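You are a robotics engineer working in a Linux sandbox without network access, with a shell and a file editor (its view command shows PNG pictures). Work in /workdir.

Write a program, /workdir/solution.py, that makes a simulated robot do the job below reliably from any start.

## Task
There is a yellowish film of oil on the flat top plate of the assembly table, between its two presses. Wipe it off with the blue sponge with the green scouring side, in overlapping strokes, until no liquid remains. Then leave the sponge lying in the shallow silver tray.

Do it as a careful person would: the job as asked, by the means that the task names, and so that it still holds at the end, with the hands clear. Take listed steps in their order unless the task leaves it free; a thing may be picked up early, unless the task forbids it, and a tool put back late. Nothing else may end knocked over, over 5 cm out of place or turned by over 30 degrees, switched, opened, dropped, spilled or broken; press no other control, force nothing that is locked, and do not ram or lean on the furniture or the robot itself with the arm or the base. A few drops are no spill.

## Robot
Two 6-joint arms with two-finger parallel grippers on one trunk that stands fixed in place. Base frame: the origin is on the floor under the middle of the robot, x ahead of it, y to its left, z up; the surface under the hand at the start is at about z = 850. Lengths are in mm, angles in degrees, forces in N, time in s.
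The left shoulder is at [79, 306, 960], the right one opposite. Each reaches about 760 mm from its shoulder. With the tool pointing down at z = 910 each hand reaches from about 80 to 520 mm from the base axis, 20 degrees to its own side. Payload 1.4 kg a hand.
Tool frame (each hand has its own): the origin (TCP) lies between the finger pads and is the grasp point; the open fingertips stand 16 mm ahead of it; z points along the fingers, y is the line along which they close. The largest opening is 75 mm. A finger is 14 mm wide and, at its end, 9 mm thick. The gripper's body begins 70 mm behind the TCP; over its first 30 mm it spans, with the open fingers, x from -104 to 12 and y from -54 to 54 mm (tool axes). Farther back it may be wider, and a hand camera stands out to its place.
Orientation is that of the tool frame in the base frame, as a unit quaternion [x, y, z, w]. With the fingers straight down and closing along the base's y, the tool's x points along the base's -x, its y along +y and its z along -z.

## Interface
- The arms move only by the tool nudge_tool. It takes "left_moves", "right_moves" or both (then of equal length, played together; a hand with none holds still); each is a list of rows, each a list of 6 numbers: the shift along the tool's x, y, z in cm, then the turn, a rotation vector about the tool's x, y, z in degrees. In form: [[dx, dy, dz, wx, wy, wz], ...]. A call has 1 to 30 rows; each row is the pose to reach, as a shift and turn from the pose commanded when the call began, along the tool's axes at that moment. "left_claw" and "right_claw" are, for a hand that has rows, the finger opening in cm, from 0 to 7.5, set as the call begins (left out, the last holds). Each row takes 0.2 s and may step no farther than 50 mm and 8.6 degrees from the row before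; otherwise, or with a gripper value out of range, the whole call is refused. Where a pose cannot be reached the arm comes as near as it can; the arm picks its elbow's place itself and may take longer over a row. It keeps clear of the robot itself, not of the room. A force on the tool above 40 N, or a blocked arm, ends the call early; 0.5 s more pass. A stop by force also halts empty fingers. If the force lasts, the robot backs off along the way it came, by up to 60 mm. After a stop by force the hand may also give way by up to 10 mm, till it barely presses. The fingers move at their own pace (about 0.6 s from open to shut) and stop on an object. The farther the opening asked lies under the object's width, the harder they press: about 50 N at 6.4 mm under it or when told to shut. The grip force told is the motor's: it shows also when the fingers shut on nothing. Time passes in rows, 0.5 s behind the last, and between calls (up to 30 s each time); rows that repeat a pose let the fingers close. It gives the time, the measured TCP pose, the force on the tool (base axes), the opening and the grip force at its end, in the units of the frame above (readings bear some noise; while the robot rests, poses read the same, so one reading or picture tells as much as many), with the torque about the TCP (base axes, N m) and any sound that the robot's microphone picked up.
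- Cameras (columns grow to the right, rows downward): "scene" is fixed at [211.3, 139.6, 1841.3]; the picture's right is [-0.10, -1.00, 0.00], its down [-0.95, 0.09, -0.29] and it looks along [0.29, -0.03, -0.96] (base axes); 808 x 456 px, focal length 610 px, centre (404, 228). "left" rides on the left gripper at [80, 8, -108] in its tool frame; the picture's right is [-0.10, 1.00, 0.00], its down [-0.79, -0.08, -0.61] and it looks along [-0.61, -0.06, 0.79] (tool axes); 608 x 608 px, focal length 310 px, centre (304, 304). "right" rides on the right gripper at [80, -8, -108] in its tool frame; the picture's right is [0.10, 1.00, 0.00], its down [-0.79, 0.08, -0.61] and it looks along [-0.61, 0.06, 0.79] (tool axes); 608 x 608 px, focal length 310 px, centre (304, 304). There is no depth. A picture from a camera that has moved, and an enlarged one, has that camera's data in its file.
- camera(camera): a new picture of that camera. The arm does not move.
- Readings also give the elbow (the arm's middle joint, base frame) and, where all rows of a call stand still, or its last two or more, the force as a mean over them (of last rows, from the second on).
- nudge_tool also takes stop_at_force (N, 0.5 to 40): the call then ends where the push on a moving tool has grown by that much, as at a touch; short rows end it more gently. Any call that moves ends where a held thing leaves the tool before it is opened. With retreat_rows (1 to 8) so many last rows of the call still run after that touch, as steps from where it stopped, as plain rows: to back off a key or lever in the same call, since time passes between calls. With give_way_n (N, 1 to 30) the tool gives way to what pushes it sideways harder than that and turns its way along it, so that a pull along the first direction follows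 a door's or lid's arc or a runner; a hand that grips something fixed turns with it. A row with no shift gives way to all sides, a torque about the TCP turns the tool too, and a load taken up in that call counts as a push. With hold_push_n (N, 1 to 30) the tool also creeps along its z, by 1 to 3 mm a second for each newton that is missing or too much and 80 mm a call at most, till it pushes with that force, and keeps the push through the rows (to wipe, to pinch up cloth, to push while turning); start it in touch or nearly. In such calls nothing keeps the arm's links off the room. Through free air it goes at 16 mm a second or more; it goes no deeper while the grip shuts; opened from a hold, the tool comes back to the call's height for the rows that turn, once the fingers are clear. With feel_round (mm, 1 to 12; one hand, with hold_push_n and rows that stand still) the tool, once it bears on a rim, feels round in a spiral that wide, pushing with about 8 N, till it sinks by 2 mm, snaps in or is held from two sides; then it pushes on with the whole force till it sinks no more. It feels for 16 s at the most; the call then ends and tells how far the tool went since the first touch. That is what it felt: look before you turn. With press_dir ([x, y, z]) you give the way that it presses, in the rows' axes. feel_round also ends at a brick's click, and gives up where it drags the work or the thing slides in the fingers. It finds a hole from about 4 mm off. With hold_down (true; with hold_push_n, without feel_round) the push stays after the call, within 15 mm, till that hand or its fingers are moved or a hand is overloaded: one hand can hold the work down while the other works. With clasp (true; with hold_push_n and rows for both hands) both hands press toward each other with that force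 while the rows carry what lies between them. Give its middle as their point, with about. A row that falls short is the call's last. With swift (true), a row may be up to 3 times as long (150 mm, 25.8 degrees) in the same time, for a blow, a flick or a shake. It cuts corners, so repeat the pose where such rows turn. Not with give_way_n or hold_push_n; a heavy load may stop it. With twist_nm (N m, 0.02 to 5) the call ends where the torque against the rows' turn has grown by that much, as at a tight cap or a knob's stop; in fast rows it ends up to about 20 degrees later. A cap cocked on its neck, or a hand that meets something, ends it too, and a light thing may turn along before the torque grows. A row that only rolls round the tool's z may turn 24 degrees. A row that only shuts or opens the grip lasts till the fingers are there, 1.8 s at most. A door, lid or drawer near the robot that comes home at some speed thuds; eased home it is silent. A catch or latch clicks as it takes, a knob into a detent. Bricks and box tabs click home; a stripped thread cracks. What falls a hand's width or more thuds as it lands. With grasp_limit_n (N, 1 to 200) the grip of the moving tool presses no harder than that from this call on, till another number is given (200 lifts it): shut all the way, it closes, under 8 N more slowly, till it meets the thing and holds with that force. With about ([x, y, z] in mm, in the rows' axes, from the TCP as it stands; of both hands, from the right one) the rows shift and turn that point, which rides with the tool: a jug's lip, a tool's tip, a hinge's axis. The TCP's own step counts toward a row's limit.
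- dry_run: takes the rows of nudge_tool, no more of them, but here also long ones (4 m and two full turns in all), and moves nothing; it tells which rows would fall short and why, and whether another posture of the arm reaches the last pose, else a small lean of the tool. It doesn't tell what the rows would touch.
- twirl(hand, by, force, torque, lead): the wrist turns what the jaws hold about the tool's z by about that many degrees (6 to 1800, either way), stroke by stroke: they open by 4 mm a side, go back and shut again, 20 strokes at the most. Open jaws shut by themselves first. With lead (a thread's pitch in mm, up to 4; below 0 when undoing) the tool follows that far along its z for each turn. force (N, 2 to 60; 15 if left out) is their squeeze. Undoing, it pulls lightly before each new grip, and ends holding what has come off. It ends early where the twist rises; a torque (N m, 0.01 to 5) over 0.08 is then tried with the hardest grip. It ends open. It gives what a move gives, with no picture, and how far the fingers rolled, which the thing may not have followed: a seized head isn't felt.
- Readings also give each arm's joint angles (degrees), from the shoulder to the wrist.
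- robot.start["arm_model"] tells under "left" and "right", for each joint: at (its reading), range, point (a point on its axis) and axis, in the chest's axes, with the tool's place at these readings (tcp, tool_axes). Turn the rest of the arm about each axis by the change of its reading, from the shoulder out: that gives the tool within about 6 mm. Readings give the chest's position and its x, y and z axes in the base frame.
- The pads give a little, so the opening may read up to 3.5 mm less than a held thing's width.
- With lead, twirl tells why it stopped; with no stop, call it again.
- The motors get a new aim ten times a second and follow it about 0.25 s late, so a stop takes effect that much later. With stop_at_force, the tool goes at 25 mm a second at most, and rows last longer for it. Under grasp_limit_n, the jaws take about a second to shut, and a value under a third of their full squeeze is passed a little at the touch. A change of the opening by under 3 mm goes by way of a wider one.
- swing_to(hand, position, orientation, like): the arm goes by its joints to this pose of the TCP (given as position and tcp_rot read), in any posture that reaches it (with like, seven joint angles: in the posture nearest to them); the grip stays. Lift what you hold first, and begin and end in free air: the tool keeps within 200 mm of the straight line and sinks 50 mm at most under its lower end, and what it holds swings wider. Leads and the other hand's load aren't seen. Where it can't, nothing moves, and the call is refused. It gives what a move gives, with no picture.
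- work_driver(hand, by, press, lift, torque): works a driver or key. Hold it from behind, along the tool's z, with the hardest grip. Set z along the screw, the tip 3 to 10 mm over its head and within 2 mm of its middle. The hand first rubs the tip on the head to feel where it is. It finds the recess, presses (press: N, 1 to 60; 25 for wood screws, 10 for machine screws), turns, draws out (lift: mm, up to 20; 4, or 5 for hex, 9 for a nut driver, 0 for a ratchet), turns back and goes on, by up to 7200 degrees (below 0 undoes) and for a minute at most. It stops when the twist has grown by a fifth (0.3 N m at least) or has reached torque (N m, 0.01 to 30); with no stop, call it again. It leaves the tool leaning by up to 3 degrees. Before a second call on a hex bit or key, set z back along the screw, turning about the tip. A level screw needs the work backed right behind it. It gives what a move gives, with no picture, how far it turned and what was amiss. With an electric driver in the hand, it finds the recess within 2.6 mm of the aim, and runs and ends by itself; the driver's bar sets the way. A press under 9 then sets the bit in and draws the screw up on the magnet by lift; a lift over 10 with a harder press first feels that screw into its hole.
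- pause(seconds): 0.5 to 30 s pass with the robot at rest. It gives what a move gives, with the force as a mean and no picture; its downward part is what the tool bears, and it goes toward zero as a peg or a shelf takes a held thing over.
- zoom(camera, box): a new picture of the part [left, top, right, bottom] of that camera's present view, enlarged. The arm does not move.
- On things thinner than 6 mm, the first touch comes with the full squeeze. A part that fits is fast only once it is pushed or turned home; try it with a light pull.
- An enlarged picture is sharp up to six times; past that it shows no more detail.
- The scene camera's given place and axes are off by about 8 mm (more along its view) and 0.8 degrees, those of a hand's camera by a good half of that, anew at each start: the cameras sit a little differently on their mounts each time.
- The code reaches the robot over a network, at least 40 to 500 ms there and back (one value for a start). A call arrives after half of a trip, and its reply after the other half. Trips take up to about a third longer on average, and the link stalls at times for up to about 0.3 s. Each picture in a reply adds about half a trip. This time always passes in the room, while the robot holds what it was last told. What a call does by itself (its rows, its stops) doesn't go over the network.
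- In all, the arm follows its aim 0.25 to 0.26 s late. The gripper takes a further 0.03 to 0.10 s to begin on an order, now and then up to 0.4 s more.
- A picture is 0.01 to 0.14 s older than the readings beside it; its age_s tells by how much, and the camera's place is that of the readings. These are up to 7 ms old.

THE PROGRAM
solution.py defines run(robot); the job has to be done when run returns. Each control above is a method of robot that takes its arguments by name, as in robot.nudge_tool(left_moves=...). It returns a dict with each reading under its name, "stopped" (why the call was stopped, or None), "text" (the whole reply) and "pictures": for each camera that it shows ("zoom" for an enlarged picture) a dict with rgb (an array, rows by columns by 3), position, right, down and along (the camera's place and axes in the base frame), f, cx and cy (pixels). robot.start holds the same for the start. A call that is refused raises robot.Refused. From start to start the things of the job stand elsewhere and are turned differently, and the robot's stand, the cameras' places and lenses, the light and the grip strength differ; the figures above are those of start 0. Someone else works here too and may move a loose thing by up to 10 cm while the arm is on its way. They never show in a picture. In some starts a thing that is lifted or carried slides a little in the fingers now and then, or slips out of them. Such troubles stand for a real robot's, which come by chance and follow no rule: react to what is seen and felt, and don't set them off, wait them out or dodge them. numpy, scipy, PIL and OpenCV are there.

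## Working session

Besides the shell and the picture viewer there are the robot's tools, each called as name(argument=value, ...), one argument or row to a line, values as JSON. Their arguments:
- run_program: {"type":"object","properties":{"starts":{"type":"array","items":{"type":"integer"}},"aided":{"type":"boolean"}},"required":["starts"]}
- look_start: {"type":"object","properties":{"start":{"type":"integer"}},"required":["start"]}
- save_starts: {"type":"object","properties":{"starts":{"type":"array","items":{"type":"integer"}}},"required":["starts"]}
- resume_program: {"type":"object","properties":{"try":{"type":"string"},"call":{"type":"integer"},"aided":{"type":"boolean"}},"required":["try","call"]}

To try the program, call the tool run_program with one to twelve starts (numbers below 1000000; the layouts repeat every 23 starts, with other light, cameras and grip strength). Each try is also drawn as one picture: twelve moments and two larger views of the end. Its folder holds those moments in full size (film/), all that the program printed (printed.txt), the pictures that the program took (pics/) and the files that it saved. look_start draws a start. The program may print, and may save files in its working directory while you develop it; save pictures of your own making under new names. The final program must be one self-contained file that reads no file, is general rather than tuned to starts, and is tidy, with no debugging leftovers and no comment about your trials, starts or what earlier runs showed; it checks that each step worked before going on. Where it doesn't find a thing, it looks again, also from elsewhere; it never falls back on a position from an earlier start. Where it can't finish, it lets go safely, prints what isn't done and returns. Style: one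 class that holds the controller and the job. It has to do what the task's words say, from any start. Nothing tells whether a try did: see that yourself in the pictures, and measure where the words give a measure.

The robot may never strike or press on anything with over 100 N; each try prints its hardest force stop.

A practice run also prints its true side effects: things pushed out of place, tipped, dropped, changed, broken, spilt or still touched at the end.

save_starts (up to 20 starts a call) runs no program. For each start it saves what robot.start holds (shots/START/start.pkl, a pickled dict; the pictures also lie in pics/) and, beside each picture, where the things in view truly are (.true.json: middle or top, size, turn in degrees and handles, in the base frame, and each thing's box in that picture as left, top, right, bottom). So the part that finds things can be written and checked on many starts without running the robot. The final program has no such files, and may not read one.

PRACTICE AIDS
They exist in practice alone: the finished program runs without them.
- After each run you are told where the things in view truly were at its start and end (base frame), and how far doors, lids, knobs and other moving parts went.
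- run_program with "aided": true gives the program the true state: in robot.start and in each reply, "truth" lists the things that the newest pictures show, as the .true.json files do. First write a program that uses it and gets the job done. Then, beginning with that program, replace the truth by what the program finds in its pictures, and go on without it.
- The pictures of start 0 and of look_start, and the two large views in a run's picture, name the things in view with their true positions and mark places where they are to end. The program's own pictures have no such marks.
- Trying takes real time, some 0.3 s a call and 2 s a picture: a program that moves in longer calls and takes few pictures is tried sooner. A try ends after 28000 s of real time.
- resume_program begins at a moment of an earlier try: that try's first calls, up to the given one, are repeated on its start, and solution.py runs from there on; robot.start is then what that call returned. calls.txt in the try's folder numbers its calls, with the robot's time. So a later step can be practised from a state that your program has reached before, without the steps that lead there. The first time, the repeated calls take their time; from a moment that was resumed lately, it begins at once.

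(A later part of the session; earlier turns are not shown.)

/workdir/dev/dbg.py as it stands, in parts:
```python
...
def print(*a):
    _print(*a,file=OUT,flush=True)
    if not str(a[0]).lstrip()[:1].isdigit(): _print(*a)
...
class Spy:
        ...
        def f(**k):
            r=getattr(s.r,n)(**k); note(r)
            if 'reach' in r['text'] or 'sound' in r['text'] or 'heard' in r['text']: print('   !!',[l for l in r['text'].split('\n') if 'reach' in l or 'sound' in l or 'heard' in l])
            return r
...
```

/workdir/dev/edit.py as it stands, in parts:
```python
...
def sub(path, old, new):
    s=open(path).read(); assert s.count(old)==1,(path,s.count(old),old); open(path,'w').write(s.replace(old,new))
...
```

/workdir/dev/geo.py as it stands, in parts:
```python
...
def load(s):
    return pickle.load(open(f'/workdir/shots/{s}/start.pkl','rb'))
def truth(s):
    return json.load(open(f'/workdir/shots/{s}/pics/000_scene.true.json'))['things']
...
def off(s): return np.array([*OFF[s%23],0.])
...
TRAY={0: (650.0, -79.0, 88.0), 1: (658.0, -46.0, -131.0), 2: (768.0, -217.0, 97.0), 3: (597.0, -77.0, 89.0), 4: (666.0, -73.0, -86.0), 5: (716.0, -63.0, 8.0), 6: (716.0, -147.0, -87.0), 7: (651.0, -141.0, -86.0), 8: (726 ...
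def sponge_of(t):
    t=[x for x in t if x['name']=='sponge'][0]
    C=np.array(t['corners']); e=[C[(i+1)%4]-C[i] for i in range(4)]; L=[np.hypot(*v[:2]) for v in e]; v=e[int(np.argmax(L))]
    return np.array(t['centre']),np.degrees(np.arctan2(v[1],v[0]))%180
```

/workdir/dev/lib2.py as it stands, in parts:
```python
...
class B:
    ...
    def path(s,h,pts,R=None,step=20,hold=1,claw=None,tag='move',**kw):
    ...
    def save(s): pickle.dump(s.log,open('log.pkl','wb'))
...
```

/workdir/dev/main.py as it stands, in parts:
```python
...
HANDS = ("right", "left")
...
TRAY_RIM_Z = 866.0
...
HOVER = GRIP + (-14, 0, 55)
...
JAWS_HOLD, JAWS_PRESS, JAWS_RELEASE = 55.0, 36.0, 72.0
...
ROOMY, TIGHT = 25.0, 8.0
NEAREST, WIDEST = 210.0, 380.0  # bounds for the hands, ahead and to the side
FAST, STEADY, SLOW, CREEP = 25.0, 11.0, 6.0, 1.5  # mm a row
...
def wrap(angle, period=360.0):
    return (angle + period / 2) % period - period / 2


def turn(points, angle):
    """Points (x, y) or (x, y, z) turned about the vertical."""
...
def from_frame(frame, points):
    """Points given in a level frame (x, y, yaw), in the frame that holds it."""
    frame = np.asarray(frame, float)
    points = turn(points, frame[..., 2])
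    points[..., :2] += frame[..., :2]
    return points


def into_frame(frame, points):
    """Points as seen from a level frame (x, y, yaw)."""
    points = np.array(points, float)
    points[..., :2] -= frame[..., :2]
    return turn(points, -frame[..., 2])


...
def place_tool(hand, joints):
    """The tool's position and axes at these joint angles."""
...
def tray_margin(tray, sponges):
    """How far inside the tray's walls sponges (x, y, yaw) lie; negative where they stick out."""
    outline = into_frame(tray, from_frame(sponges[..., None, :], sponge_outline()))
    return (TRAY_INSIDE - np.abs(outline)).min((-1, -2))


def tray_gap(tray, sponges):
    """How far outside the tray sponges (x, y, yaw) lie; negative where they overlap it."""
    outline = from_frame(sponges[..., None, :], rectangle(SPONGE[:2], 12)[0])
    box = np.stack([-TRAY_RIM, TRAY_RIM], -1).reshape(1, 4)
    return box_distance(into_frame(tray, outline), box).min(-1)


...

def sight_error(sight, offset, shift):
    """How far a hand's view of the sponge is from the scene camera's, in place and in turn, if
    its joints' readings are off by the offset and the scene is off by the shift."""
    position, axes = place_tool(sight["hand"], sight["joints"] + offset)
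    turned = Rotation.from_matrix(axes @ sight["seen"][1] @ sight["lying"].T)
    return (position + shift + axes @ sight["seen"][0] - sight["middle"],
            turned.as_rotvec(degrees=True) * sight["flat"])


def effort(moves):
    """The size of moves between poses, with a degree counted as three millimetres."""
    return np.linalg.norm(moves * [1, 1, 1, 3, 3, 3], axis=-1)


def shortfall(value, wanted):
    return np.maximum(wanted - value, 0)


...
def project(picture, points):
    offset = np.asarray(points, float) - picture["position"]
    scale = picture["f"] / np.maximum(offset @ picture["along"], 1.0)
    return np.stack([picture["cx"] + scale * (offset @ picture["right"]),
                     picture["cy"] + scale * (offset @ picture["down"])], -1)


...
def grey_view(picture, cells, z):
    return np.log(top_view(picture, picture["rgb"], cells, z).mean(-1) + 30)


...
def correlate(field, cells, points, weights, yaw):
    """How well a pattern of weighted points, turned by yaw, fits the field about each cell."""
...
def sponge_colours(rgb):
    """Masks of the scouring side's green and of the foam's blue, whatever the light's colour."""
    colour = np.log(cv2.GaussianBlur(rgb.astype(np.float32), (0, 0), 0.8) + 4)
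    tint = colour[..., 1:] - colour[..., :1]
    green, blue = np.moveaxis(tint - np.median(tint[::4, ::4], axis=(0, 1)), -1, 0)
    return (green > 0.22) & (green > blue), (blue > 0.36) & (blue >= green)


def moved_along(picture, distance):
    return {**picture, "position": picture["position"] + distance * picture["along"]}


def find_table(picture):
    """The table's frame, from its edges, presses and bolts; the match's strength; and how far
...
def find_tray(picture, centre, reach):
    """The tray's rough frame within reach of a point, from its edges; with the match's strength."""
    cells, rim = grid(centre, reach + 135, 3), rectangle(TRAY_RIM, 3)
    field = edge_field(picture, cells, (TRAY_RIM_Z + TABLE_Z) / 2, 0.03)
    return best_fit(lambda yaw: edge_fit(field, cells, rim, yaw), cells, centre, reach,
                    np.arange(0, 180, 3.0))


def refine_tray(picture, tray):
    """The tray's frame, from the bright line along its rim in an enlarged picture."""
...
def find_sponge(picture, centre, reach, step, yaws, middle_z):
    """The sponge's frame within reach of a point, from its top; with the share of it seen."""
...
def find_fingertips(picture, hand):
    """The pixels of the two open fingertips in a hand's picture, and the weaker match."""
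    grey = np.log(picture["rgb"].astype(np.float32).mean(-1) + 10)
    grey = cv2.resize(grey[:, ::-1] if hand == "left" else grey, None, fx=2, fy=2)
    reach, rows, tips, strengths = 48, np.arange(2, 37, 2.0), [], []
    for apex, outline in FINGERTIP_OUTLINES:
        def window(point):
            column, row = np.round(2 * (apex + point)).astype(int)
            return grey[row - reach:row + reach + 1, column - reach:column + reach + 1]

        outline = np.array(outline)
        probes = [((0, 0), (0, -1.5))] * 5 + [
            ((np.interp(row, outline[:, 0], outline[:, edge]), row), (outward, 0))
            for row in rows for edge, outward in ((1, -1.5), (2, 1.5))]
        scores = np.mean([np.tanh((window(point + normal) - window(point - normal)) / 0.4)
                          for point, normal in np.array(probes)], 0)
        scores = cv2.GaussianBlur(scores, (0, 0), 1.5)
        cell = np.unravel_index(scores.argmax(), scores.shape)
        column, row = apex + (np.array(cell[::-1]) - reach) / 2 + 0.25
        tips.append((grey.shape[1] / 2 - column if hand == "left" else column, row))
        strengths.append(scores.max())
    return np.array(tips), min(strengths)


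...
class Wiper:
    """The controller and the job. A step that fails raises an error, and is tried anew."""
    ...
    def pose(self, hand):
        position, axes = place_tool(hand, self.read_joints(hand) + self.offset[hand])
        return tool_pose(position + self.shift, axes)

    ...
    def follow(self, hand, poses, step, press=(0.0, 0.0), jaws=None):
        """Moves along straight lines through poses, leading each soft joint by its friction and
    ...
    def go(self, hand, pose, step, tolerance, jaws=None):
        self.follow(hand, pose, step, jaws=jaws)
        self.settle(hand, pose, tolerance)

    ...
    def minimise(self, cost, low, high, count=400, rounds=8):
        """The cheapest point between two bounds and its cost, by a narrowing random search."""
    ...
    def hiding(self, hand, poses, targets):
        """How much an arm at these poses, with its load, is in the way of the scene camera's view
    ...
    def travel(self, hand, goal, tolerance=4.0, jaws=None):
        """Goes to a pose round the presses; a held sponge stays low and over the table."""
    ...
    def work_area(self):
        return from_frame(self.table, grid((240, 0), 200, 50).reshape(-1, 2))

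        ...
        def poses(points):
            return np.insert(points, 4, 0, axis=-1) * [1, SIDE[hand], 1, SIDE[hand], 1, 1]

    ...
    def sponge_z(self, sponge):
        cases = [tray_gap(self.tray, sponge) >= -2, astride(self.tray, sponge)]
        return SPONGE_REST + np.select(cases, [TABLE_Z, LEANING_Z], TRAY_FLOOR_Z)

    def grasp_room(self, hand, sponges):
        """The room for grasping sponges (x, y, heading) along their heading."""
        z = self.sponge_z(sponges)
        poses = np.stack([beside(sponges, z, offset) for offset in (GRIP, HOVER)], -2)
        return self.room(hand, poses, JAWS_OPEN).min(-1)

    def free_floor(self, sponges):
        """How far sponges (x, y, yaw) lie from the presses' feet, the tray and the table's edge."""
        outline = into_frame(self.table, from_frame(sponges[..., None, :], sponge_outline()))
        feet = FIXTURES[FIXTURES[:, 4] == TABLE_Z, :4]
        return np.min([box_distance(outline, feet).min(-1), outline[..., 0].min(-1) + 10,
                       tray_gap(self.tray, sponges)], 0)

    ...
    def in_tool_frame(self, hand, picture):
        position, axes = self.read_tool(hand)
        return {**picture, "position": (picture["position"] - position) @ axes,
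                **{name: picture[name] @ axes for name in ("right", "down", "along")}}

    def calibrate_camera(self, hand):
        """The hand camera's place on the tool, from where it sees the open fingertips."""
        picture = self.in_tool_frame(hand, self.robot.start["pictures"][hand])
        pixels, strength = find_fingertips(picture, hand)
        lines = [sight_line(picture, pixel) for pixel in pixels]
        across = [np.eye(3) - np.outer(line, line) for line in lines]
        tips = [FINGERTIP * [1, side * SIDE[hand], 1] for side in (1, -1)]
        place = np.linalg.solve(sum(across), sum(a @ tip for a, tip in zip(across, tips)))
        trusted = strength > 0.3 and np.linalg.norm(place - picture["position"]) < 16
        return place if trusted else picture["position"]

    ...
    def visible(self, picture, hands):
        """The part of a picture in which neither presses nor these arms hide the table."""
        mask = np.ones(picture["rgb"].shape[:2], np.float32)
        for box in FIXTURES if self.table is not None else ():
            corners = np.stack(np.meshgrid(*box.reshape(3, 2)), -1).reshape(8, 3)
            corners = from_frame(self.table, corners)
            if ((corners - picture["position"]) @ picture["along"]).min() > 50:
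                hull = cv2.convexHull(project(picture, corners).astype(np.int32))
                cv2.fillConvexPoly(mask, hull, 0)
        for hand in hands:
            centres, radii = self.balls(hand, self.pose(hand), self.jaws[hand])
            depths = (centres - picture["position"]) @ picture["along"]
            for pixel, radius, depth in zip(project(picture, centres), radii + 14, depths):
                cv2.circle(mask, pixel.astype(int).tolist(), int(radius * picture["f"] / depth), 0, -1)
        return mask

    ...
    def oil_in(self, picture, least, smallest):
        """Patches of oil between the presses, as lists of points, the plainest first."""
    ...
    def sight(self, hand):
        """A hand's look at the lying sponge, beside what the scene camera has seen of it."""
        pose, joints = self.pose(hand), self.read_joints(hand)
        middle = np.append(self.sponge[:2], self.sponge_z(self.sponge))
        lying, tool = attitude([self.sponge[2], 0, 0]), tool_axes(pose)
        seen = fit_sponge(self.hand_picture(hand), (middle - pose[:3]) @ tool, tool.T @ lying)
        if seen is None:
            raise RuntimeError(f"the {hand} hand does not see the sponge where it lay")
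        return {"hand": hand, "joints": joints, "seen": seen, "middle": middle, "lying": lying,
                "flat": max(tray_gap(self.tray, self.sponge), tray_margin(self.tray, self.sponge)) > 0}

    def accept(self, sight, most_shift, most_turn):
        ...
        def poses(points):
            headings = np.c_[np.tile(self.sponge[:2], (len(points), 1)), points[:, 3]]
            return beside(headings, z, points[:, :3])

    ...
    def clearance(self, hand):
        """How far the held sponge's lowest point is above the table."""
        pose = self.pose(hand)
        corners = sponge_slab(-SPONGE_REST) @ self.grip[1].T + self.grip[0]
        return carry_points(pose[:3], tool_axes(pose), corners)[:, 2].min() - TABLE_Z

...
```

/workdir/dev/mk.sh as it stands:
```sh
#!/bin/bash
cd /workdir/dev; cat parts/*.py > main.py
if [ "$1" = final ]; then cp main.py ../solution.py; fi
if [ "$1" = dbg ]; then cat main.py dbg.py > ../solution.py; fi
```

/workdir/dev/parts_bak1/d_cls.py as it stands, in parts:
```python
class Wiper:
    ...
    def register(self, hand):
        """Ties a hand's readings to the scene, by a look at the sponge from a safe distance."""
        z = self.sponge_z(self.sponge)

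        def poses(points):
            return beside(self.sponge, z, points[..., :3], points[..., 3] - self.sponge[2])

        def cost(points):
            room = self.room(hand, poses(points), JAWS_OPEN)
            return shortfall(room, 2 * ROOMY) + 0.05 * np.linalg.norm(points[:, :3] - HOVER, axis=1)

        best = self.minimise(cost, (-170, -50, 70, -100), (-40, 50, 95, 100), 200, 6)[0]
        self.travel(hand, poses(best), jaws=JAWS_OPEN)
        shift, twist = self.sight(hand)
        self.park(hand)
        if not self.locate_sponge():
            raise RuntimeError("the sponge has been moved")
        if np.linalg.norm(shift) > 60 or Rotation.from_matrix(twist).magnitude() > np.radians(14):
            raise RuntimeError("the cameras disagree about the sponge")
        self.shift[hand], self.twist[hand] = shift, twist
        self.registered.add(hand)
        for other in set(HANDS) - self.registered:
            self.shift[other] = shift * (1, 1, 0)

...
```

```bash
cd /workdir/dev; ./mk.sh final; cat > t12.py <<'EOF'
import geo,time,pickle,sys; from main import *
np.set_printoptions(precision=1,suppress=True,linewidth=190)
class Fake:
    Refused=ValueError
    def __init__(s,n): s.start=geo.load(n)
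R=[]
for s in map(int,sys.argv[1:]):
    w=Wiper(Fake(s)); st=w.robot.start
    p=st['pictures']['scene']; p['seen']=np.ones((456,808)); f,sc,d=find_table(p); o=geo.off(s)[:2]+[350,-40]
    w.table,w.scene_error=f,d
    p=moved_along(p,d); c=from_frame(f,[290,0]); tr,ts=find_tray(p,c,260); tr=refine_tray(p,tr)
    sp,ss=find_sponge(p,from_frame(f,(270,0)),330,3,np.arange(0,180,6.),866); sp,ss=find_sponge(p,sp,8,1,sp[2]+np.arange(-8,8.1,1),866)
    T=np.array(geo.TRAY[s%23]); C,y=geo.sponge_of(geo.truth(s))
    w.tray,w.sponge=tr,sp
    p['seen']=w.visible(p,HANDS)
    P=w.oil_in(p,0.06,500)
    oil=np.r_[4*len(P[0]),into_frame(f,P[0].mean(0)),len(P)] if P else np.zeros(4)
    cam=[]
    for h in HANDS:
        q=w.in_tool_frame(h,st['pictures'][h]); px,stg=find_fingertips(q,h); cam+=[100*stg,np.linalg.norm(w.camera_place[h]-q['position'])]
    r=np.r_[s,s%23,f-[*o,0],sc*100,d,ts*100,into_frame(f,tr[:2])-(T[:2]-o),wrap(tr[2]-f[2]-T[2],180),ss*100,into_frame(f,sp[:2])-(C[:2]-o),wrap(sp[2]-f[2]-y,180),oil,cam,p['rgb'].mean()]
    print(' '.join('%.1f'%x for x in r),flush=True)
EOF
(OMP_NUM_THREADS=1 python3 t12.py $(seq 70001 70040) > o1.txt 2>&1 &  OMP_NUM_THREADS=1 python3 t12.py $(seq 70041 70080) > o2.txt 2>&1; wait)
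python3 - <<'EOF'
import numpy as np
np.set_printoptions(precision=1,suppress=True,linewidth=220,threshold=100000)
R=np.vstack([np.loadtxt('o1.txt'),np.loadtxt('o2.txt')])
print('start lay fx fy fyaw score d | tscore tdx tdy tdyaw | sscore sdx sdy sdyaw | area ox oy n | rs rd ls ld | bright')
for r in R[np.argsort(R[:,1],kind='stable')]: print(' '.join('%6.0f'%x for x in r))
print(R.min(0),R.max(0),R.std(0),sep='\n')
EOF
```

```text
start lay fx fy fyaw score d | tscore tdx tdy tdyaw | sscore sdx sdy sdyaw | area ox oy n | rs rd ls ld | bright
 70012      0      0      3      1     34     14     54     -2     -2     -0     79     -0     -0     -0   3596    120     10      1     46     16     67      4    151
 70035      0     21     -1     -1     39      2     63     -1      0      1     40     -4     -8      0   3400    121     11      1     70      7     68      2    149
 70058      0      6    -15      1     53     -6     45     -0     -3      1     90     -1     -3     -0   3680    122      7      1     68      3     50      5    135
 70013      1      8     -4     -0     60     18     56     -3      0      0     86     -2     -0      1   3692    121     10      1     70      6     69      6    157
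 70036      1      5     -9      1     69     22     46     -3      1      0     92     -1      0     -0   3376    122     12      1     67      7     54     13    152
 70059      1      5      6      1     50      6     65     -2     -1      0     92      0     -2     -0   3420    122     10      1     76      4     65      2    136
 70014      2      3      3      1     70      2     57     -2      8     -1     93      1     -3      0   3520    123     10      1     72      8     70     14    142
 70037      2     -3     -6      1     71     -2     55     -5     10     -0     86     -3     -1      0   3300    120     10      1     68      6     73      6    142
 70060      2      6    -12      0     66     14     56     -5      9     -0     88     -4     -2      0   2784    119     18      1     64      7     64      3    133
 70015      3      9    -10     -1     53     10     59      0      9     -0     92     -0      2      0   4432    122     14      1     90      5     88      7    137
 70038      3      3     -8      0     50      6     54     -0     12      1     88      0      0     -0   4480    123     13      1     86      9     88      3    131
 70061      3      9      6     -0     50     30     59      1     12      0     92      0      2      0   4496    123     13      1     94      6     88      5    140
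 70016      4     -1     -6      1     54     14     52     -1     -1     -0     90      0     -1     -0   3644    122     11      1     61     10     58      6    150
 70039      4      5     16     -1     48     10     58      2      0      0     90      2     -2      0   3500    124      9      1     64      6     57      3    137
 70062      4      5      3      0     48     18     58     -3     -1     -0     92     -2     -2     -0   3696    120      9      1     63      5     64      5    150
 70017      5     14     13      0     58     10     57     -3      8     -0     85     -2     -0      1   3440    120     21      1     69      8     78      4    151
 70040      5      5    -12     -0     60      6     49     -0     -2     -1     85      1     -0      0   1620    126     33      1     76      4     65     11    138
 70063      5    -13     10      0     72     14     49     -5      8     -1     84     -2     -0     -0   3020    121     21      1     75      7     74      4    133
 70018      6     -9      2      0     58      6     58     -3      4      0     92     -2      0      1   3520    121     12      1     78      4     64     10    126
 70041      6      0     10     -1     62     10     58     -3      3      0     89     -3      2     -1   3572    120     12      1     71     10     80      5    143
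 70064      6      9      7     -1     59     10     56     -0     -0      0     75     -2     -3      1   3440    122      9      1     74     12     65     11    153
 70019      7      4      9      0     37      6     55     -1      1      1     86      0     -1     -0   3556    121     10      1     93      4     86      9    147
 70042      7    -11     10     -1     36    -10     56     -2      0      0     91     -2     -1      0   3676    120      9      1     93      2     90     11    130
 70065      7    -23     -1     -0     48      2     63     -2      2      0     95      2     -1     -1   3360    122     10      1     90      5     92      2    148
 70020      8      5     -6     -0     57     -2     59     -2      2      0     87      2      1     -0    920    123     36      1     80      5     74      6    130
 70043      8    -16     -6      1     75     -6     48     -5      1      0     82     -3      1     -1   1428    120     26      2     66      9     67      9    182
 70066      8    -10     10      1     50      6     63     -9     -2     -0     91     -2      0      0   2300    115     21      1     80      8     76      6    134
 70021      9    -13      2     -0     61      2     38     -4      0     -0     87     -2     -1      0   3324    120     11      1     68      3     48     12    142
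 70044      9      5      9      0     48      2     31     -3     -0     -1     87     -0     -0     -0   3440    121     10      1     64     14     68      6    140
 70067      9     -4     -1     -0     56     10     43     -1     -4     -0     86      2     -5      0   3100    121      8      1     67     16     56      9    149
 70022     10     -8     -4     -1     50     22     56     -3      1      0     89      0     -0      0   3440    121     10      1     89      9     89      3    154
 70045     10     -8     -7     -0     64     -2     56      0      0      1     90      2     -1     -0   3072    126      9      1     93      2     82      5    163
 70068     10    -17    -12      0     40     26     61     -2     -2      0     71      0     -4     -1   3692    122      7      1     84      4     92      6    144
 70023     11      2    -12      1     52      6     51     -2     -0      1     81     -0     -1     -0   4368    121     10      1     92      4     69     11    150
 70046     11     -7     -4      1     54     -2     60     -3     -0      0     92     -1     -1     -1   4636    122     11      2     79      9     73      8    162
 70069     11     -4     -2     -0     51     14     50     -6      0      1     90     -2     -2     -0   4488    118     10      1     89      9     72      8    150
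 70001     12     -3      3      0     54     -2     39     -2     -0     -0     87     -3     -1     -0   3596    121      9      1     69      4     70      9    130
 70024     12     -3      3      0     52      2     39     -0     -0     -1     88      1     -2     -0   3476    123     10      2     67     11     77      6    161
 70047     12     18     -2      1     47     10     49     -3     -0     -0     79     -2     -2      0   3528    121     10      1     63      4     60      4    144
 70070     12      9     -1     -0     49     -2     40     -1      2     -1     90     -0      1     -1   3396    123     11      1     60      6     72     10    152
 70002     13     11     11     -0     51     14     50     -3      0     -1     87     -2     -2      1   3488    121      9      1     55      6     73      1    139
 70025     13      8     17     -0     51     -2     44     -2      2     -1     88     -1      0     -0   3424    121     12      1     48     11     66      8    139
 70048     13     11     -7     -0     47     10     46     -4     -7     -1     87      2      0     -1   3488    125     12      1     63      4     65     10    151
 70071     13     -7     -3      1     62      2     51     -3     -3     -1     89     -0     -2      0   3472    121      9      1     60      6     60     16    136
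 70003     14      4     -9     -0     58     10     46     -4      4      0     85     -1     -3      0   4384    120     10      1     95      4     80     11    141
 70026     14     10      0     -0     59      2     44     -2      5      1     88     -2     -1      0   4384    122     11      1     92      5     93      9    133
 70049     14     10     -3     -0     56     -2     50     -4      2      0     90     -0      2      0   4212    120     14      1     90      4     83      9    155
 70072     14      1      0     -0     36      6     43     -0     -1     -0     91      0     -0      0   4540    122     12      1     86      8     92      3    136
 70004     15      6     -8     -0     35    -10     34     -0     -4     -0     90     -0     -4      0   3652    121      7      1     71      5     66      7    146
 70027     15      0    -11     -0     55     14     39     -0     -2     -0     89     -0     -3      1   3516    123      8      1     71      9     72      4    135
 70050     15     -3     10     -0     51     10     37     -5      1     -1     94     -2     -0      0   3512    118     12      1     64     11     73      3    132
 70073     15      3     13     -0     57     10     37     -1     -1     -0     93     -0     -3      1   3472    123      9      1     71      2     69      2    136
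 70005     16      3      4      0     59      6     64      4      3      0     89     -2     -2      0   3576    119      9      1     94      3     87      2    145
 70028     16      3     -4     -1     65      6     50     -2      1      0     92     -2      1     -1   3476    121     11      1     91      5     81      8    155
 70051     16    -12     -6      1     42     18     59     -4     -2     -0     90     -1     -2     -1   3476    121     10      1     93      3     86      3    131
 70074     16     -3     -6     -1     49      2     66     -9      8      1     92     -0      1      0   3540    120     14      1     91      8     81      5    132
 70006     17    -12      5      1     49    -18     38     -3     -3     -0     90     -0     -1     -0   3480    121     10      1     68     10     72      6    160
 70029     17      0     -2     -0     53     -2     54     -2      1      1     85     -0      1     -1   3540    121     11      1     71     13     68      5    153
 70052     17      0    -10      0     39      2     51     -2     -2      0     96     -2     -4     -1   3372    120      8      1     75      5     59     10    135
 70075     17      3    -21      0     40      6     50     -8      4      1     84     -1     -2     -0   3572    122     10      1     72      8     75      8    140
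 70007     18      7    -17     -0     52     10     54      0      1      0     92      2     -0     -0   4216    124     12      1     76      6     64      9    160
 70030     18     -2      8      1     44      6     57     -0     -3     -1     93      1      0     -1   4324    123     10      1     91      8     72     14    153
 70053     18     -2     -4      0     42     14     56     -6      7      0     91     -4     -2     -1   4320    120     11      1     82      6     74      4    133
 70076     18     -5     -1      0     56      6     49     -2      2      0     94      0      0      0   4384    122     12      1     86      8     79      6    145
 70008     19     -9     -7     -1     46     30     66     -7     -2      1     92     -2     -3     -0   3292    118      7      1     66      5     75      1    159
 70031     19     -3      0      1     56     -2     57     -1     -2     -0     86      0     -2     -0   3384    122      8      1     60     10     71      8    142
 70054     19    -15     -8     -1     60     10     61     -1      1      0     78     -0     -0      0   3580    122     11      1     59     12     77      8    136
 70077     19     -6    -10     -1     48      6     56     -1     -1      0     88      0     -2     -0   3404    122     10      1     60      4     66      4    145
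 70009     20      2    -20     -1     60     -6     57     -1     -0      0     88     -1     -1      0   3464    121     10      1     67     10     56     12    136
 70032     20     14     -7      1     54     22     60     -1      0     -0     87     -1     -2      1   3608    122      9      1     68     12     62     12    135
 70055     20     -7    -17     -0     72      2     58     -2      3     -0     89     -0      1     -0   3448    122     12      1     70      5     46      9    139
 70078     20     -4    -10      0     59      6     61     -1      4      0     85     -1      1      0   3764    120     13      1     75      5     62      4    149
 70010     21      3     -8      1     53      2     52     -4      0      0     84     -2     -0      0   3520    121     11      1     67      6     71      6    155
 70033     21    -12     -8     -0     69     -2     52     -4     -1      0     79     -3     -2     -0   3540    121      8      1     74      7     66      1    148
 70056     21    -12     -8     -0     61    -10     54     -3      0      0     62     -1     -2     -1   3432    122      8      1     74      3     67      1    148
 70079     21      0     22     -0     63     -6     55     -3      3     -0     94     -1      0     -0   3416    122     11      1     77      6     71      7    149
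 70011     22    -20      7      0     67     -2     51     -3      2      0     92     -2      1     -0   3440    121     12      1     81      6     92      6    142
 70034     22    -11      6     -0     52     -6     56     -2      1      0     92     -0     -1      0   3552    121     10      1     94      3     92      6    139
 70057     22      1     -9     -0     68     18     52     -1      0      0     92     -0     -1      0   3504    122     11      1     94      7     92      8    149
 70080     22     -5     -8      1     56     -6     50     -2      2     -0     94      1      1      0   3580    121     12      1     93      3     85      9    148
[70001.      0.    -23.    -21.1    -0.9    34.4   -18.     31.4    -9.2    -6.7    -0.8    39.6    -4.4    -7.7    -1.4   920.    115.1     6.8     1.     46.4     2.1    45.8     0.9   126.2]
[70080.     22.     21.     22.2     1.3    74.7    30.     65.6     4.1    12.2     1.     95.6     2.4     2.1     1.4  4636.    125.9    36.1     2.     94.7    15.5    93.     15.9   182. ]
[ 23.1   6.6   8.7   8.8   0.5   9.3   9.2   7.8   2.2   3.6   0.5   7.6   1.4   1.6   0.5 603.6   1.6   4.9   0.2  12.    3.1  11.2   3.4   9.8]
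```

```bash
cd /workdir/dev; cat > t13.py <<'EOF'
import geo,glob,os; from main import *
from PIL import Image
np.set_printoptions(precision=1,suppress=True,linewidth=190)
class Fake:
    Refused=ValueError
    def __init__(s,n): s.start=geo.load(n)
S=sorted(int(os.path.basename(d)) for d in glob.glob('/workdir/shots/*') if os.path.exists(d+'/start.pkl'))
D=[];PX=[]
for s in S:
    w=Wiper(Fake(s))
    for h in HANDS:
        q=w.in_tool_frame(h,w.robot.start['pictures'][h]); px,stg=find_fingertips(q,h)
        d=w.camera_place[h]-q['position']; D.append([s,d@q['right'],d@q['down'],d@q['along'],q['f']])
        if h=='left': px[:,0]=608-px[:,0]
        PX.append(np.r_[s,(px-[(220,262),(391,277)]).ravel()])
D=np.array(D);PX=np.array(PX); print(len(S),D.mean(0),D.std(0),D.min(0),D.max(0),sep='\n'); print(PX.mean(0),PX.std(0),PX.min(0),PX.max(0),sep='\n')
print(PX[np.argsort(-np.abs(PX[:,1:]).max(1))[:8]])
ims=[]
for s in (70035,70056,70068,70064,70043,70012):
    p=geo.load(s)['pictures']['scene']; C,y=geo.sponge_of(geo.truth(s)); u,v=project(p,C).astype(int)
    g,b=sponge_colours(p['rgb']); m=np.dstack([0*g,g,b]).astype(np.uint8)*255
    ims.append(np.vstack([cv2.resize(a[max(v-50,0):max(v-50,0)+100,u-50:u+50],None,fx=2.6,fy=2.6,interpolation=0) for a in (p['rgb'],m)]))
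Image.fromarray(np.hstack(ims)).save('a.png')
EOF
python3 t13.py
```

```text
132
[42458.8    -0.2     0.1     0.3   309.7]
[34210.9     2.8     2.7     5.9     0. ]
[  0.   -8.9  -9.5 -14.4 309.7]
[70080.      7.1     8.4    15.6   309.7]
[42458.8    -1.8    -1.1    -3.1    -1.4]
[34210.9     7.      6.5     7.      5.9]
[  0.  -18.2 -16.8 -21.2 -16.2]
[70080.     18.8    20.8    19.2    19.8]
[[   22.    -15.2   -13.2   -21.2   -12.2]
 [   46.      4.8    20.8     1.8    19.8]
 [   15.     -4.8   -13.2    19.2   -11.8]
 [70025.     18.8     1.2     7.2    -1.8]
 [    8.    -11.8    -2.8   -18.8    -1.8]
 [   48.    -18.2    -7.2   -10.2    -5.2]
 [70052.    -18.2     2.8    -9.8     4.2]
 [   28.    -18.2    -8.2   -11.2    -4.8]]
```

View /workdir/dev/a.png

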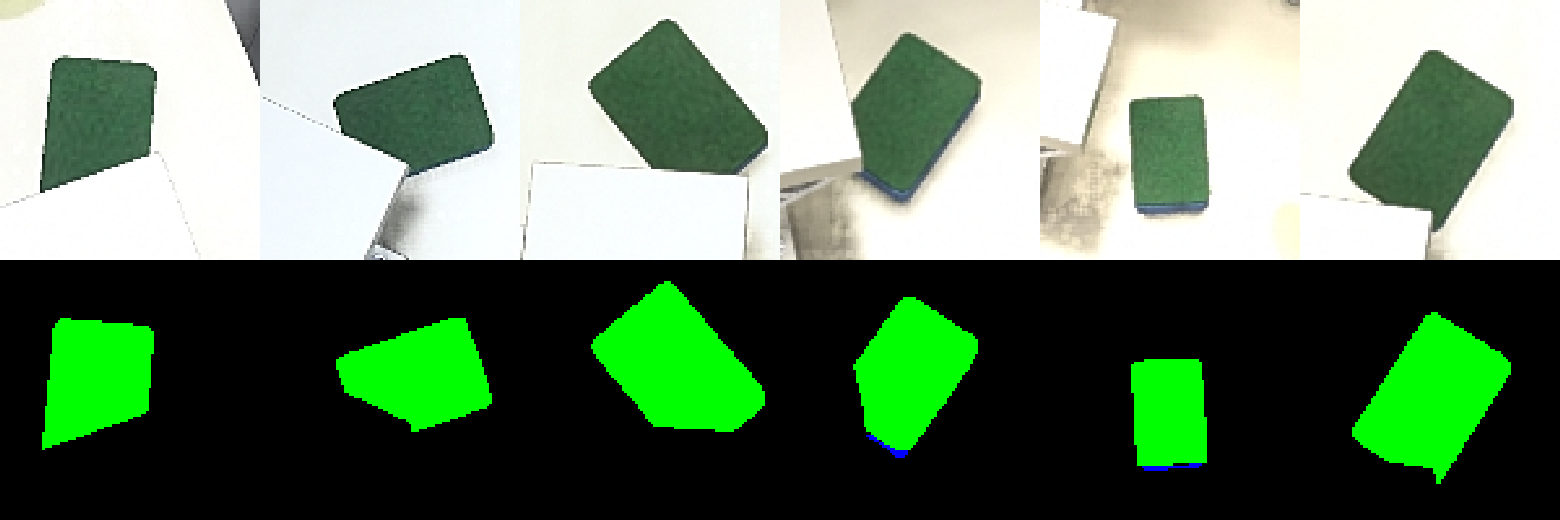

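```bash
cd /workdir/dev; cp -r parts parts_bak3; cat edit.py; python3 - <<'EOF'
from edit import *
sub(D,'np.linalg.norm(place - picture["position"]) < 16','np.linalg.norm(place - picture["position"]) < 26')
sub(C,'reach, rows, tips, strengths = 48,','reach, rows, tips, strengths = 58,')
EOF
./mk.sh; python3 t13.py; awk 'length>100{print FILENAME":"FNR": "$0}' parts/*.py
python3 - <<'EOF'
import ast,re
src=open('main.py').read(); t=ast.parse(src)
names=[]
for n in ast.walk(t):
    if isinstance(n,ast.FunctionDef): names.append(n.name)
for n in t.body:
    if isinstance(n,ast.Assign):
        names+=[x.id for x in ast.walk(n.targets[0]) if isinstance(x,ast.Name)]
    if isinstance(n,(ast.Import,ast.ImportFrom)): names+=[a.asname or a.name for a in n.names]
print([n for n in names if len(re.findall(r'\b'+n+r'\b',src))<2])
EOF
python3 -m pyflakes main.py 2>&1 | head
```

```text
A,B,C,D=['/workdir/dev/parts/'+n for n in('a_head.py','b_geo.py','c_vis.py','d_cls.py')]
def sub(path, old, new):
    s=open(path).read(); assert s.count(old)==1,(path,s.count(old),old); open(path,'w').write(s.replace(old,new))
def block(path, first, after, new):
    s=open(path).read(); a=s.index(first); b=s.index(after,a+1); open(path,'w').write(s[:a]+new+s[b:])
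132
[42458.8    -0.2     0.1     0.4   309.7]
[34210.9     2.8     2.7     6.      0. ]
[  0.   -8.9  -9.5 -14.4 309.7]
[70080.      7.1     8.4    20.1   309.7]
[42458.8    -1.8    -1.1    -3.1    -1.4]
[34210.9     7.      6.5     7.      5.9]
[  0.  -18.2 -16.8 -21.2 -16.2]
[70080.     18.8    20.8    19.2    19.8]
[[   22.    -15.2   -13.2   -21.2   -12.2]
 [   46.      4.8    20.8     1.8    19.8]
 [   15.     -4.8   -13.2    19.2   -11.8]
 [70025.     18.8     1.2     7.2    -1.8]
 [    8.    -11.8    -2.8   -18.8    -1.8]
 [   48.    -18.2    -7.2   -10.2    -5.2]
 [70052.    -18.2     2.8    -9.8     4.2]
 [   28.    -18.2    -8.2   -11.2    -4.8]]
parts/c_vis.py:56:     return correlate(field, cells, points, np.exp(2j * np.radians(normals + yaw)), yaw) / len(points)
parts/c_vis.py:120:     lines = cv2.morphologyEx(grey_view(picture, cells, TRAY_RIM_Z), cv2.MORPH_TOPHAT, np.ones((5, 5)))
parts/d_cls.py:46:         steps, shifts = np.abs(np.diff(joints, axis=0)), np.diff(place_tool(hand, joints)[0], axis=0)
parts/d_cls.py:146:         points = np.vstack([(low + high) / 2, self.random.uniform(low, high, (4 * count, len(low)))])
parts/d_cls.py:182:             centres, radii = np.concatenate([centres, load], -2), np.append(radii, 0 * corners[:, 0])
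parts/d_cls.py:228:                 trouble += (shortfall(into_frame(self.table, samples[..., :2])[..., 0], 15) / 5) ** 2
parts/d_cls.py:255:             return (shortfall(room, 3 * ROOMY) + 20 * self.hiding(hand, poses(points), self.work_area())
parts/d_cls.py:258:         best = self.minimise(cost, (NEAREST, 120, 925, -70, 0), (340, WIDEST, 1000, 40, 30), 96, 7)[0]
parts/d_cls.py:299:             margin, room = tray_margin(self.tray, lying), self.room(hand, poses, JAWS_RELEASE).min(1)
parts/d_cls.py:303:                     + 0.3 * shortfall(room, ROOMY) + shortfall(room, 14) + 4 * shortfall(room, TIGHT)
parts/d_cls.py:304:                     + 0.25 * np.linalg.norm(points[:, 3:5], axis=1) + 0.5 * points[:, 5] + 5 * hidden)
parts/d_cls.py:406:                 cv2.circle(mask, pixel.astype(int).tolist(), int(radius * picture["f"] / depth), 0, -1)
parts/d_cls.py:419:             half = radius * self.scene["f"] / ((point - self.scene["position"]) @ self.scene["along"])
parts/d_cls.py:514:                 "flat": max(tray_gap(self.tray, self.sponge), tray_margin(self.tray, self.sponge)) > 0}
parts/d_cls.py:542:         z, wanted = self.sponge_z(self.sponge), HOVER + self.random.uniform((-30, -15, 15), (0, 15, 35))
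parts/d_cls.py:550:             return shortfall(room, 2 * ROOMY) + 0.05 * np.linalg.norm(points[:, :3] - wanted, axis=1)
parts/d_cls.py:606:             room = np.maximum(self.grasp_room(hand, ends), self.grasp_room(hand, ends + (0, 0, 180)))
parts/d_cls.py:646:             self.go(hand, pose + np.append(turn((-0.15 * rise, 0, rise), pose[3]), (0, 0, 0)), SLOW, 5.0)
parts/d_cls.py:670:             return (0.5 * self.hiding(hand, poses, targets) + shortfall(self.free_floor(sponges), 10)
parts/d_cls.py:671:                     + shortfall(self.room(hand, poses, JAWS_HOLD), ROOMY) + 0.01 * effort(poses - here))
parts/d_cls.py:756:             self.follow(hand, pose + np.append(turn((-0.3 * rise, 0, rise), pose[3]), (0, 0, 0)), SLOW)
['__init__']
python3.13: No module named pyflakes
```

```bash
cd /workdir/dev; python3 - <<'EOF'
from edit import *
sub(C,'''    return correlate(field, cells, points, np.exp(2j * np.radians(normals + yaw)), yaw) / len(points)
''','''    weights = np.exp(2j * np.radians(normals + yaw)) / len(points)
    return correlate(field, cells, points, weights, yaw)
''')
sub(C,'''    lines = cv2.morphologyEx(grey_view(picture, cells, TRAY_RIM_Z), cv2.MORPH_TOPHAT, np.ones((5, 5)))
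''','''    grey = grey_view(picture, cells, TRAY_RIM_Z)
    lines = cv2.morphologyEx(grey, cv2.MORPH_TOPHAT, np.ones((5, 5)))
''')
sub(D,'''        steps, shifts = np.abs(np.diff(joints, axis=0)), np.diff(place_tool(hand, joints)[0], axis=0)
''','''        steps = np.abs(np.diff(joints, axis=0))
        shifts = np.diff(place_tool(hand, joints)[0], axis=0)
''')
sub(D,'''        points = np.vstack([(low + high) / 2, self.random.uniform(low, high, (4 * count, len(low)))])
''','''        points = self.random.uniform(low, high, (4 * count, len(low)))
        points = np.vstack([(low + high) / 2, points])
''')
sub(D,'''            centres, radii = np.concatenate([centres, load], -2), np.append(radii, 0 * corners[:, 0])
''','''            centres = np.concatenate([centres, load], -2)
            radii = np.append(radii, np.zeros(len(corners)))
''')
sub(D,'''                trouble += (shortfall(into_frame(self.table, samples[..., :2])[..., 0], 15) / 5) ** 2
''','''                from_edge = into_frame(self.table, samples[..., :2])[..., 0]
                trouble += (shortfall(from_edge, 15) / 5) ** 2
''')
sub(D,'''            return (shortfall(room, 3 * ROOMY) + 20 * self.hiding(hand, poses(points), self.work_area())
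                    + 0.02 * effort(poses(points) - here) + 0.1 * (points[:, 0] - points[:, 1]))

        best = self.minimise(cost, (NEAREST, 120, 925, -70, 0), (340, WIDEST, 1000, 40, 30), 96, 7)[0]
        self.travel(hand, poses(best), 15.0)
''','''            hidden = self.hiding(hand, poses(points), self.work_area())
            return (shortfall(room, 3 * ROOMY) + 20 * hidden + 0.02 * effort(poses(points) - here)
                    + 0.1 * (points[:, 0] - points[:, 1]))

        bounds = (NEAREST, 120, 925, -70, 0), (340, WIDEST, 1000, 40, 30)
        self.travel(hand, poses(self.minimise(cost, *bounds, 96, 7)[0]), 15.0)
''')
sub(D,'''            margin, room = tray_margin(self.tray, lying), self.room(hand, poses, JAWS_RELEASE).min(1)
''','''            margin = tray_margin(self.tray, lying)
            room = self.room(hand, poses, JAWS_RELEASE).min(1)
''')
sub(D,'''                    + 0.3 * shortfall(room, ROOMY) + shortfall(room, 14) + 4 * shortfall(room, TIGHT)
                    + 0.25 * np.linalg.norm(points[:, 3:5], axis=1) + 0.5 * points[:, 5] + 5 * hidden)
''','''                    + 0.3 * shortfall(room, ROOMY) + shortfall(room, 14)
                    + 4 * shortfall(room, TIGHT) + 0.25 * np.linalg.norm(points[:, 3:5], axis=1)
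                    + 0.5 * points[:, 5] + 5 * hidden)
''')
sub(D,'''            for pixel, radius, depth in zip(project(picture, centres), radii + 14, depths):
                cv2.circle(mask, pixel.astype(int).tolist(), int(radius * picture["f"] / depth), 0, -1)
''','''            for pixel, size in zip(project(picture, centres), (radii + 14) * picture["f"] / depths):
                cv2.circle(mask, pixel.astype(int).tolist(), int(size), 0, -1)
''')
sub(D,'''            half = radius * self.scene["f"] / ((point - self.scene["position"]) @ self.scene["along"])
            half = np.minimum(half * size / size[1], size / 2)
''','''            depth = (point - self.scene["position"]) @ self.scene["along"]
            half = np.minimum(radius * self.scene["f"] / depth * size / size[1], size / 2)
''')
sub(D,'''        return {"hand": hand, "joints": joints, "seen": seen, "middle": middle, "lying": lying,
                "flat": max(tray_gap(self.tray, self.sponge), tray_margin(self.tray, self.sponge)) > 0}
''','''        off_rim = max(tray_gap(self.tray, self.sponge), tray_margin(self.tray, self.sponge))
        return {"hand": hand, "joints": joints, "seen": seen, "middle": middle, "lying": lying,
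                "flat": off_rim > 0}
''')
sub(D,'''        z, wanted = self.sponge_z(self.sponge), HOVER + self.random.uniform((-30, -15, 15), (0, 15, 35))
''','''        z = self.sponge_z(self.sponge)
        wanted = HOVER + self.random.uniform((-30, -15, 15), (0, 15, 35))
''')
sub(D,'''            return shortfall(room, 2 * ROOMY) + 0.05 * np.linalg.norm(points[:, :3] - wanted, axis=1)
''','''            astray = np.linalg.norm(points[:, :3] - wanted, axis=1)
            return shortfall(room, 2 * ROOMY) + 0.05 * astray
''')
sub(D,'''            room = np.maximum(self.grasp_room(hand, ends), self.grasp_room(hand, ends + (0, 0, 180)))
''','''            room = np.max([self.grasp_room(hand, ends + (0, 0, way)) for way in (0, 180)], 0)
''')
sub(D,'''            pose = self.pose(hand)
            self.go(hand, pose + np.append(turn((-0.15 * rise, 0, rise), pose[3]), (0, 0, 0)), SLOW, 5.0)
''','''            self.go(hand, raised(self.pose(hand), rise, 0.15 * rise), SLOW, 5.0)
''')
sub(D,'''            self.follow(hand, pose + np.append(turn((-0.3 * rise, 0, rise), pose[3]), (0, 0, 0)), SLOW)
''','''            self.follow(hand, raised(pose, rise, 0.3 * rise), SLOW)
''')
sub(D,'''            return (0.5 * self.hiding(hand, poses, targets) + shortfall(self.free_floor(sponges), 10)
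                    + shortfall(self.room(hand, poses, JAWS_HOLD), ROOMY) + 0.01 * effort(poses - here))
''','''            floor, room = self.free_floor(sponges), self.room(hand, poses, JAWS_HOLD)
            return (0.5 * self.hiding(hand, poses, targets) + shortfall(floor, 10)
                    + shortfall(room, ROOMY) + 0.01 * effort(poses - here))
''')
sub(B,'''def sight_error(''','''def raised(pose, up, back):
    """A pose moved up, and back against its heading."""
    return pose + np.append(turn((-back, 0, up), pose[3]), (0, 0, 0))


def sight_error(''')
EOF
./mk.sh dbg; awk 'length>100{print FILENAME":"FNR": "$0}' parts/*.py; python3 t2.py 0 3 7 19 20
```

```text
J3 [36. 38.] gap -0  0 r price   4/  6 margin 21 room [25. 25.] ang [ 82. -16.   2.] | grasp  32  | strokes head -0 n 20 len [42. 42. 17. 42. 42. 42. 42. 17. 42. 42.] room 31 | 1.9s
J3 [71. 73.] gap 0  3 r price   6/  3 margin  9 room [68. 35.] ang [-1.  0.  1.] | grasp -1463 drag r 8 room 33 from [498. 136.  88.  50.] at [-10.   6.] by [-100.  -29.  -75.] J3 40 | strokes head -0 n 20 len [42. 42. 17. 42. 42. 42. 42. 17. 42. 42.] room 28 | 5.6s
J3 [66. 67.] gap 0  7 r price   5/  8 margin  9 room [62. 36.] ang [4. 0. 0.] | grasp  32  | strokes head -0 n 20 len [42. 42. 17. 42. 42. 42. 42. 17. 42. 42.] room 35 | 1.8s
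J3 [49. 50.] gap -0 19 l price   5/  0 margin 23 room [34. 28.] ang [-47.   0.   0.] | grasp -17 drag r 3 room 33 from [448.  97.  75.  50.] at [9. 4.] by [-36. -49.  13.] J3 85 | strokes head -60 n 20 len [ 9. 26. 18. 26. 26. 30. 26. 18. 26.  9.] room 13 | 5.4s
J3 [37. 38.] gap -0 20 r price   1/  0 margin 22 room [26. 28.] ang [-4.  0.  3.] | grasp -188 drag r 2 room 34 from [452. 181.  86.  47.] at [ 0. -1.] by [-44. -38.  15.] J3 42 | strokes head 6 n 20 len [43. 43. 18. 43. 43. 43. 43. 18. 43. 43.] room 34 | 5.3s
```

run_program(
  starts=[923,927,939,940,925,928,931,934],
  aided=false,
)

```text
start 923: the program ran to its end; ended at 233 s after 84 calls; force stops 0; side effects: none; picture: runs/034_start923/film.png
truly, at the start (base frame, mm): sponge middle [495.0, 147.0, 866.0]; weighing tray top [597.0, -77.0, 854.0], turned 89.0 degrees; weighing tray middle [597.0, -77.0, 858.0], turned 89.0 degrees
truly, at the end (base frame, mm): sponge middle [600.0, -25.0, 870.0]; weighing tray top [599.0, -77.0, 854.0], turned 88.0 degrees
truly, parts that move: left press ram slides from 0 (shut) to 50 (open) mm: 0 at the start, 0 to 0 on the way, 0 at the end; right press ram slides from 0 (shut) to 50 (open) mm: 0 at the start, 0 to 0 on the way, 0 at the end
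The oil is wiped off.
The sponge lies in the tray.

start 927: the program ran to its end; ended at 171 s after 70 calls; force stops 0; side effects: none; picture: runs/034_start927/film.png
truly, at the start (base frame, mm): sponge middle [437.0, 88.0, 866.0]; weighing tray top [651.0, -141.0, 854.0], turned -86.0 degrees; weighing tray middle [651.0, -141.0, 858.0], turned -86.0 degrees
truly, at the end (base frame, mm): sponge middle [644.0, -88.0, 870.0]; weighing tray top [651.0, -141.0, 854.0], turned -86.0 degrees
truly, parts that move: left press ram slides from 0 (shut) to 50 (open) mm: 0 at the start, 0 to 0 on the way, 0 at the end; right press ram slides from 0 (shut) to 50 (open) mm: 0 at the start, 0 to 0 on the way, 0 at the end
The oil is wiped off.
The sponge lies in the tray.

start 939: the program ran to its end; ended at 262 s after 88 calls; force stops 0; side effects: none; picture: runs/034_start939/film.png
truly, at the start (base frame, mm): sponge middle [457.0, 100.0, 866.0]; weighing tray top [654.0, -48.0, 854.0], turned -47.0 degrees; weighing tray middle [654.0, -48.0, 858.0], turned -47.0 degrees; right press ram middle [778.0, -286.0, 948.0], slid to 0.0 (shut 0.0, open 50.0)
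truly, at the end (base frame, mm): sponge middle [640.0, -30.0, 870.0]; weighing tray top [654.0, -48.0, 854.0], turned -47.0 degrees
truly, parts that move: right press ram slides from 0 (shut) to 50 (open) mm: 0 at the start, 0 to 0 on the way, 0 at the end; left press ram slides from 0 (shut) to 50 (open) mm: 0 at the start, 0 to 0 on the way, 0 at the end
The oil is wiped off.
The sponge lies in the tray.

start 940: the program ran to its end; ended at 247 s after 87 calls; force stops 0; side effects: none; picture: runs/034_start940/film.png
truly, at the start (base frame, mm): sponge middle [452.0, 182.0, 866.0]; weighing tray top [678.0, 0.0, 854.0], turned 172.0 degrees
truly, at the end (base frame, mm): sponge middle [639.0, 5.0, 870.0]; weighing tray top [678.0, 0.0, 854.0], turned 172.0 degrees
truly, parts that move: right press ram slides from 0 (shut) to 50 (open) mm: 0 at the start, 0 to 0 on the way, 0 at the end; left press ram slides from 0 (shut) to 50 (open) mm: 0 at the start, 0 to 0 on the way, 0 at the end
The oil is wiped off.
The sponge lies in the tray.

start 925: the program ran to its end; ended at 209 s after 78 calls; force stops 0; side effects: none; picture: runs/034_start925/film.png
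truly, at the start (base frame, mm): sponge middle [442.0, -15.0, 866.0]; weighing tray top [716.0, -63.0, 854.0], turned 8.0 degrees; weighing tray middle [716.0, -63.0, 858.0], turned 8.0 degrees; right press ram middle [728.0, -386.0, 948.0], slid to 0.0 (shut 0.0, open 50.0)
truly, at the end (base frame, mm): sponge middle [673.0, -77.0, 870.0]; weighing tray top [716.0, -63.0, 854.0], turned 7.0 degrees
truly, parts that move: right press ram slides from 0 (shut) to 50 (open) mm: 0 at the start, 0 to 0 on the way, 0 at the end; left press ram slides from 0 (shut) to 50 (open) mm: 0 at the start, 0 to 0 on the way, 0 at the end
The oil is wiped off.
The sponge lies in the tray.

start 928: the program ran to its end; ended at 205 s after 82 calls; force stops 0; side effects: none; picture: runs/034_start928/film.png
truly, at the start (base frame, mm): sponge middle [457.0, 3.0, 866.0]; weighing tray top [726.0, -138.0, 854.0], turned -64.0 degrees; weighing tray middle [726.0, -138.0, 858.0], turned -64.0 degrees; right press ram middle [728.0, -386.0, 948.0], slid to 0.0 (shut 0.0, open 50.0)
truly, at the end (base frame, mm): sponge middle [710.0, -109.0, 870.0]; weighing tray top [726.0, -138.0, 854.0], turned -64.0 degrees
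truly, parts that move: right press ram slides from 0 (shut) to 50 (open) mm: 0 at the start, 0 to 0 on the way, 0 at the end; left press ram slides from 0 (shut) to 50 (open) mm: 0 at the start, 0 to 0 on the way, 0 at the end
The oil is wiped off.
The sponge lies in the tray.

start 931: the program ran to its end; ended at 225 s after 85 calls; force stops 0; side effects: none; picture: runs/034_start931/film.png
truly, at the start (base frame, mm): sponge middle [588.0, 31.0, 866.0]; weighing tray top [759.0, -186.0, 855.0], turned -109.0 degrees
truly, at the end (base frame, mm): sponge middle [751.0, -202.0, 871.0]; weighing tray top [759.0, -186.0, 855.0], turned -109.0 degrees
truly, parts that move: left press ram slides from 0 (shut) to 50 (open) mm: 0 at the start, 0 to 0 on the way, 0 at the end; right press ram slides from 0 (shut) to 50 (open) mm: 0 at the start, 0 to 0 on the way, 0 at the end
The oil is wiped off.
The sponge lies in the tray.

start 934: the program ran to its end; ended at 268 s after 101 calls; force stops 0; side effects: none; picture: runs/034_start934/film.png
truly, at the start (base frame, mm): sponge middle [513.0, 140.0, 866.0]; weighing tray top [721.0, 137.0, 854.0], turned 9.0 degrees; weighing tray middle [721.0, 137.0, 858.0], turned 9.0 degrees
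truly, at the end (base frame, mm): sponge middle [682.0, 129.0, 870.0]; weighing tray top [721.0, 137.0, 854.0], turned 9.0 degrees
truly, parts that move: left press ram slides from 0 (shut) to 50 (open) mm: 0 at the start, 0 to 0 on the way, 0 at the end; right press ram slides from 0 (shut) to 50 (open) mm: 0 at the start, 0 to 0 on the way, 0 at the end
The oil is wiped off.
The sponge lies in the tray.
```

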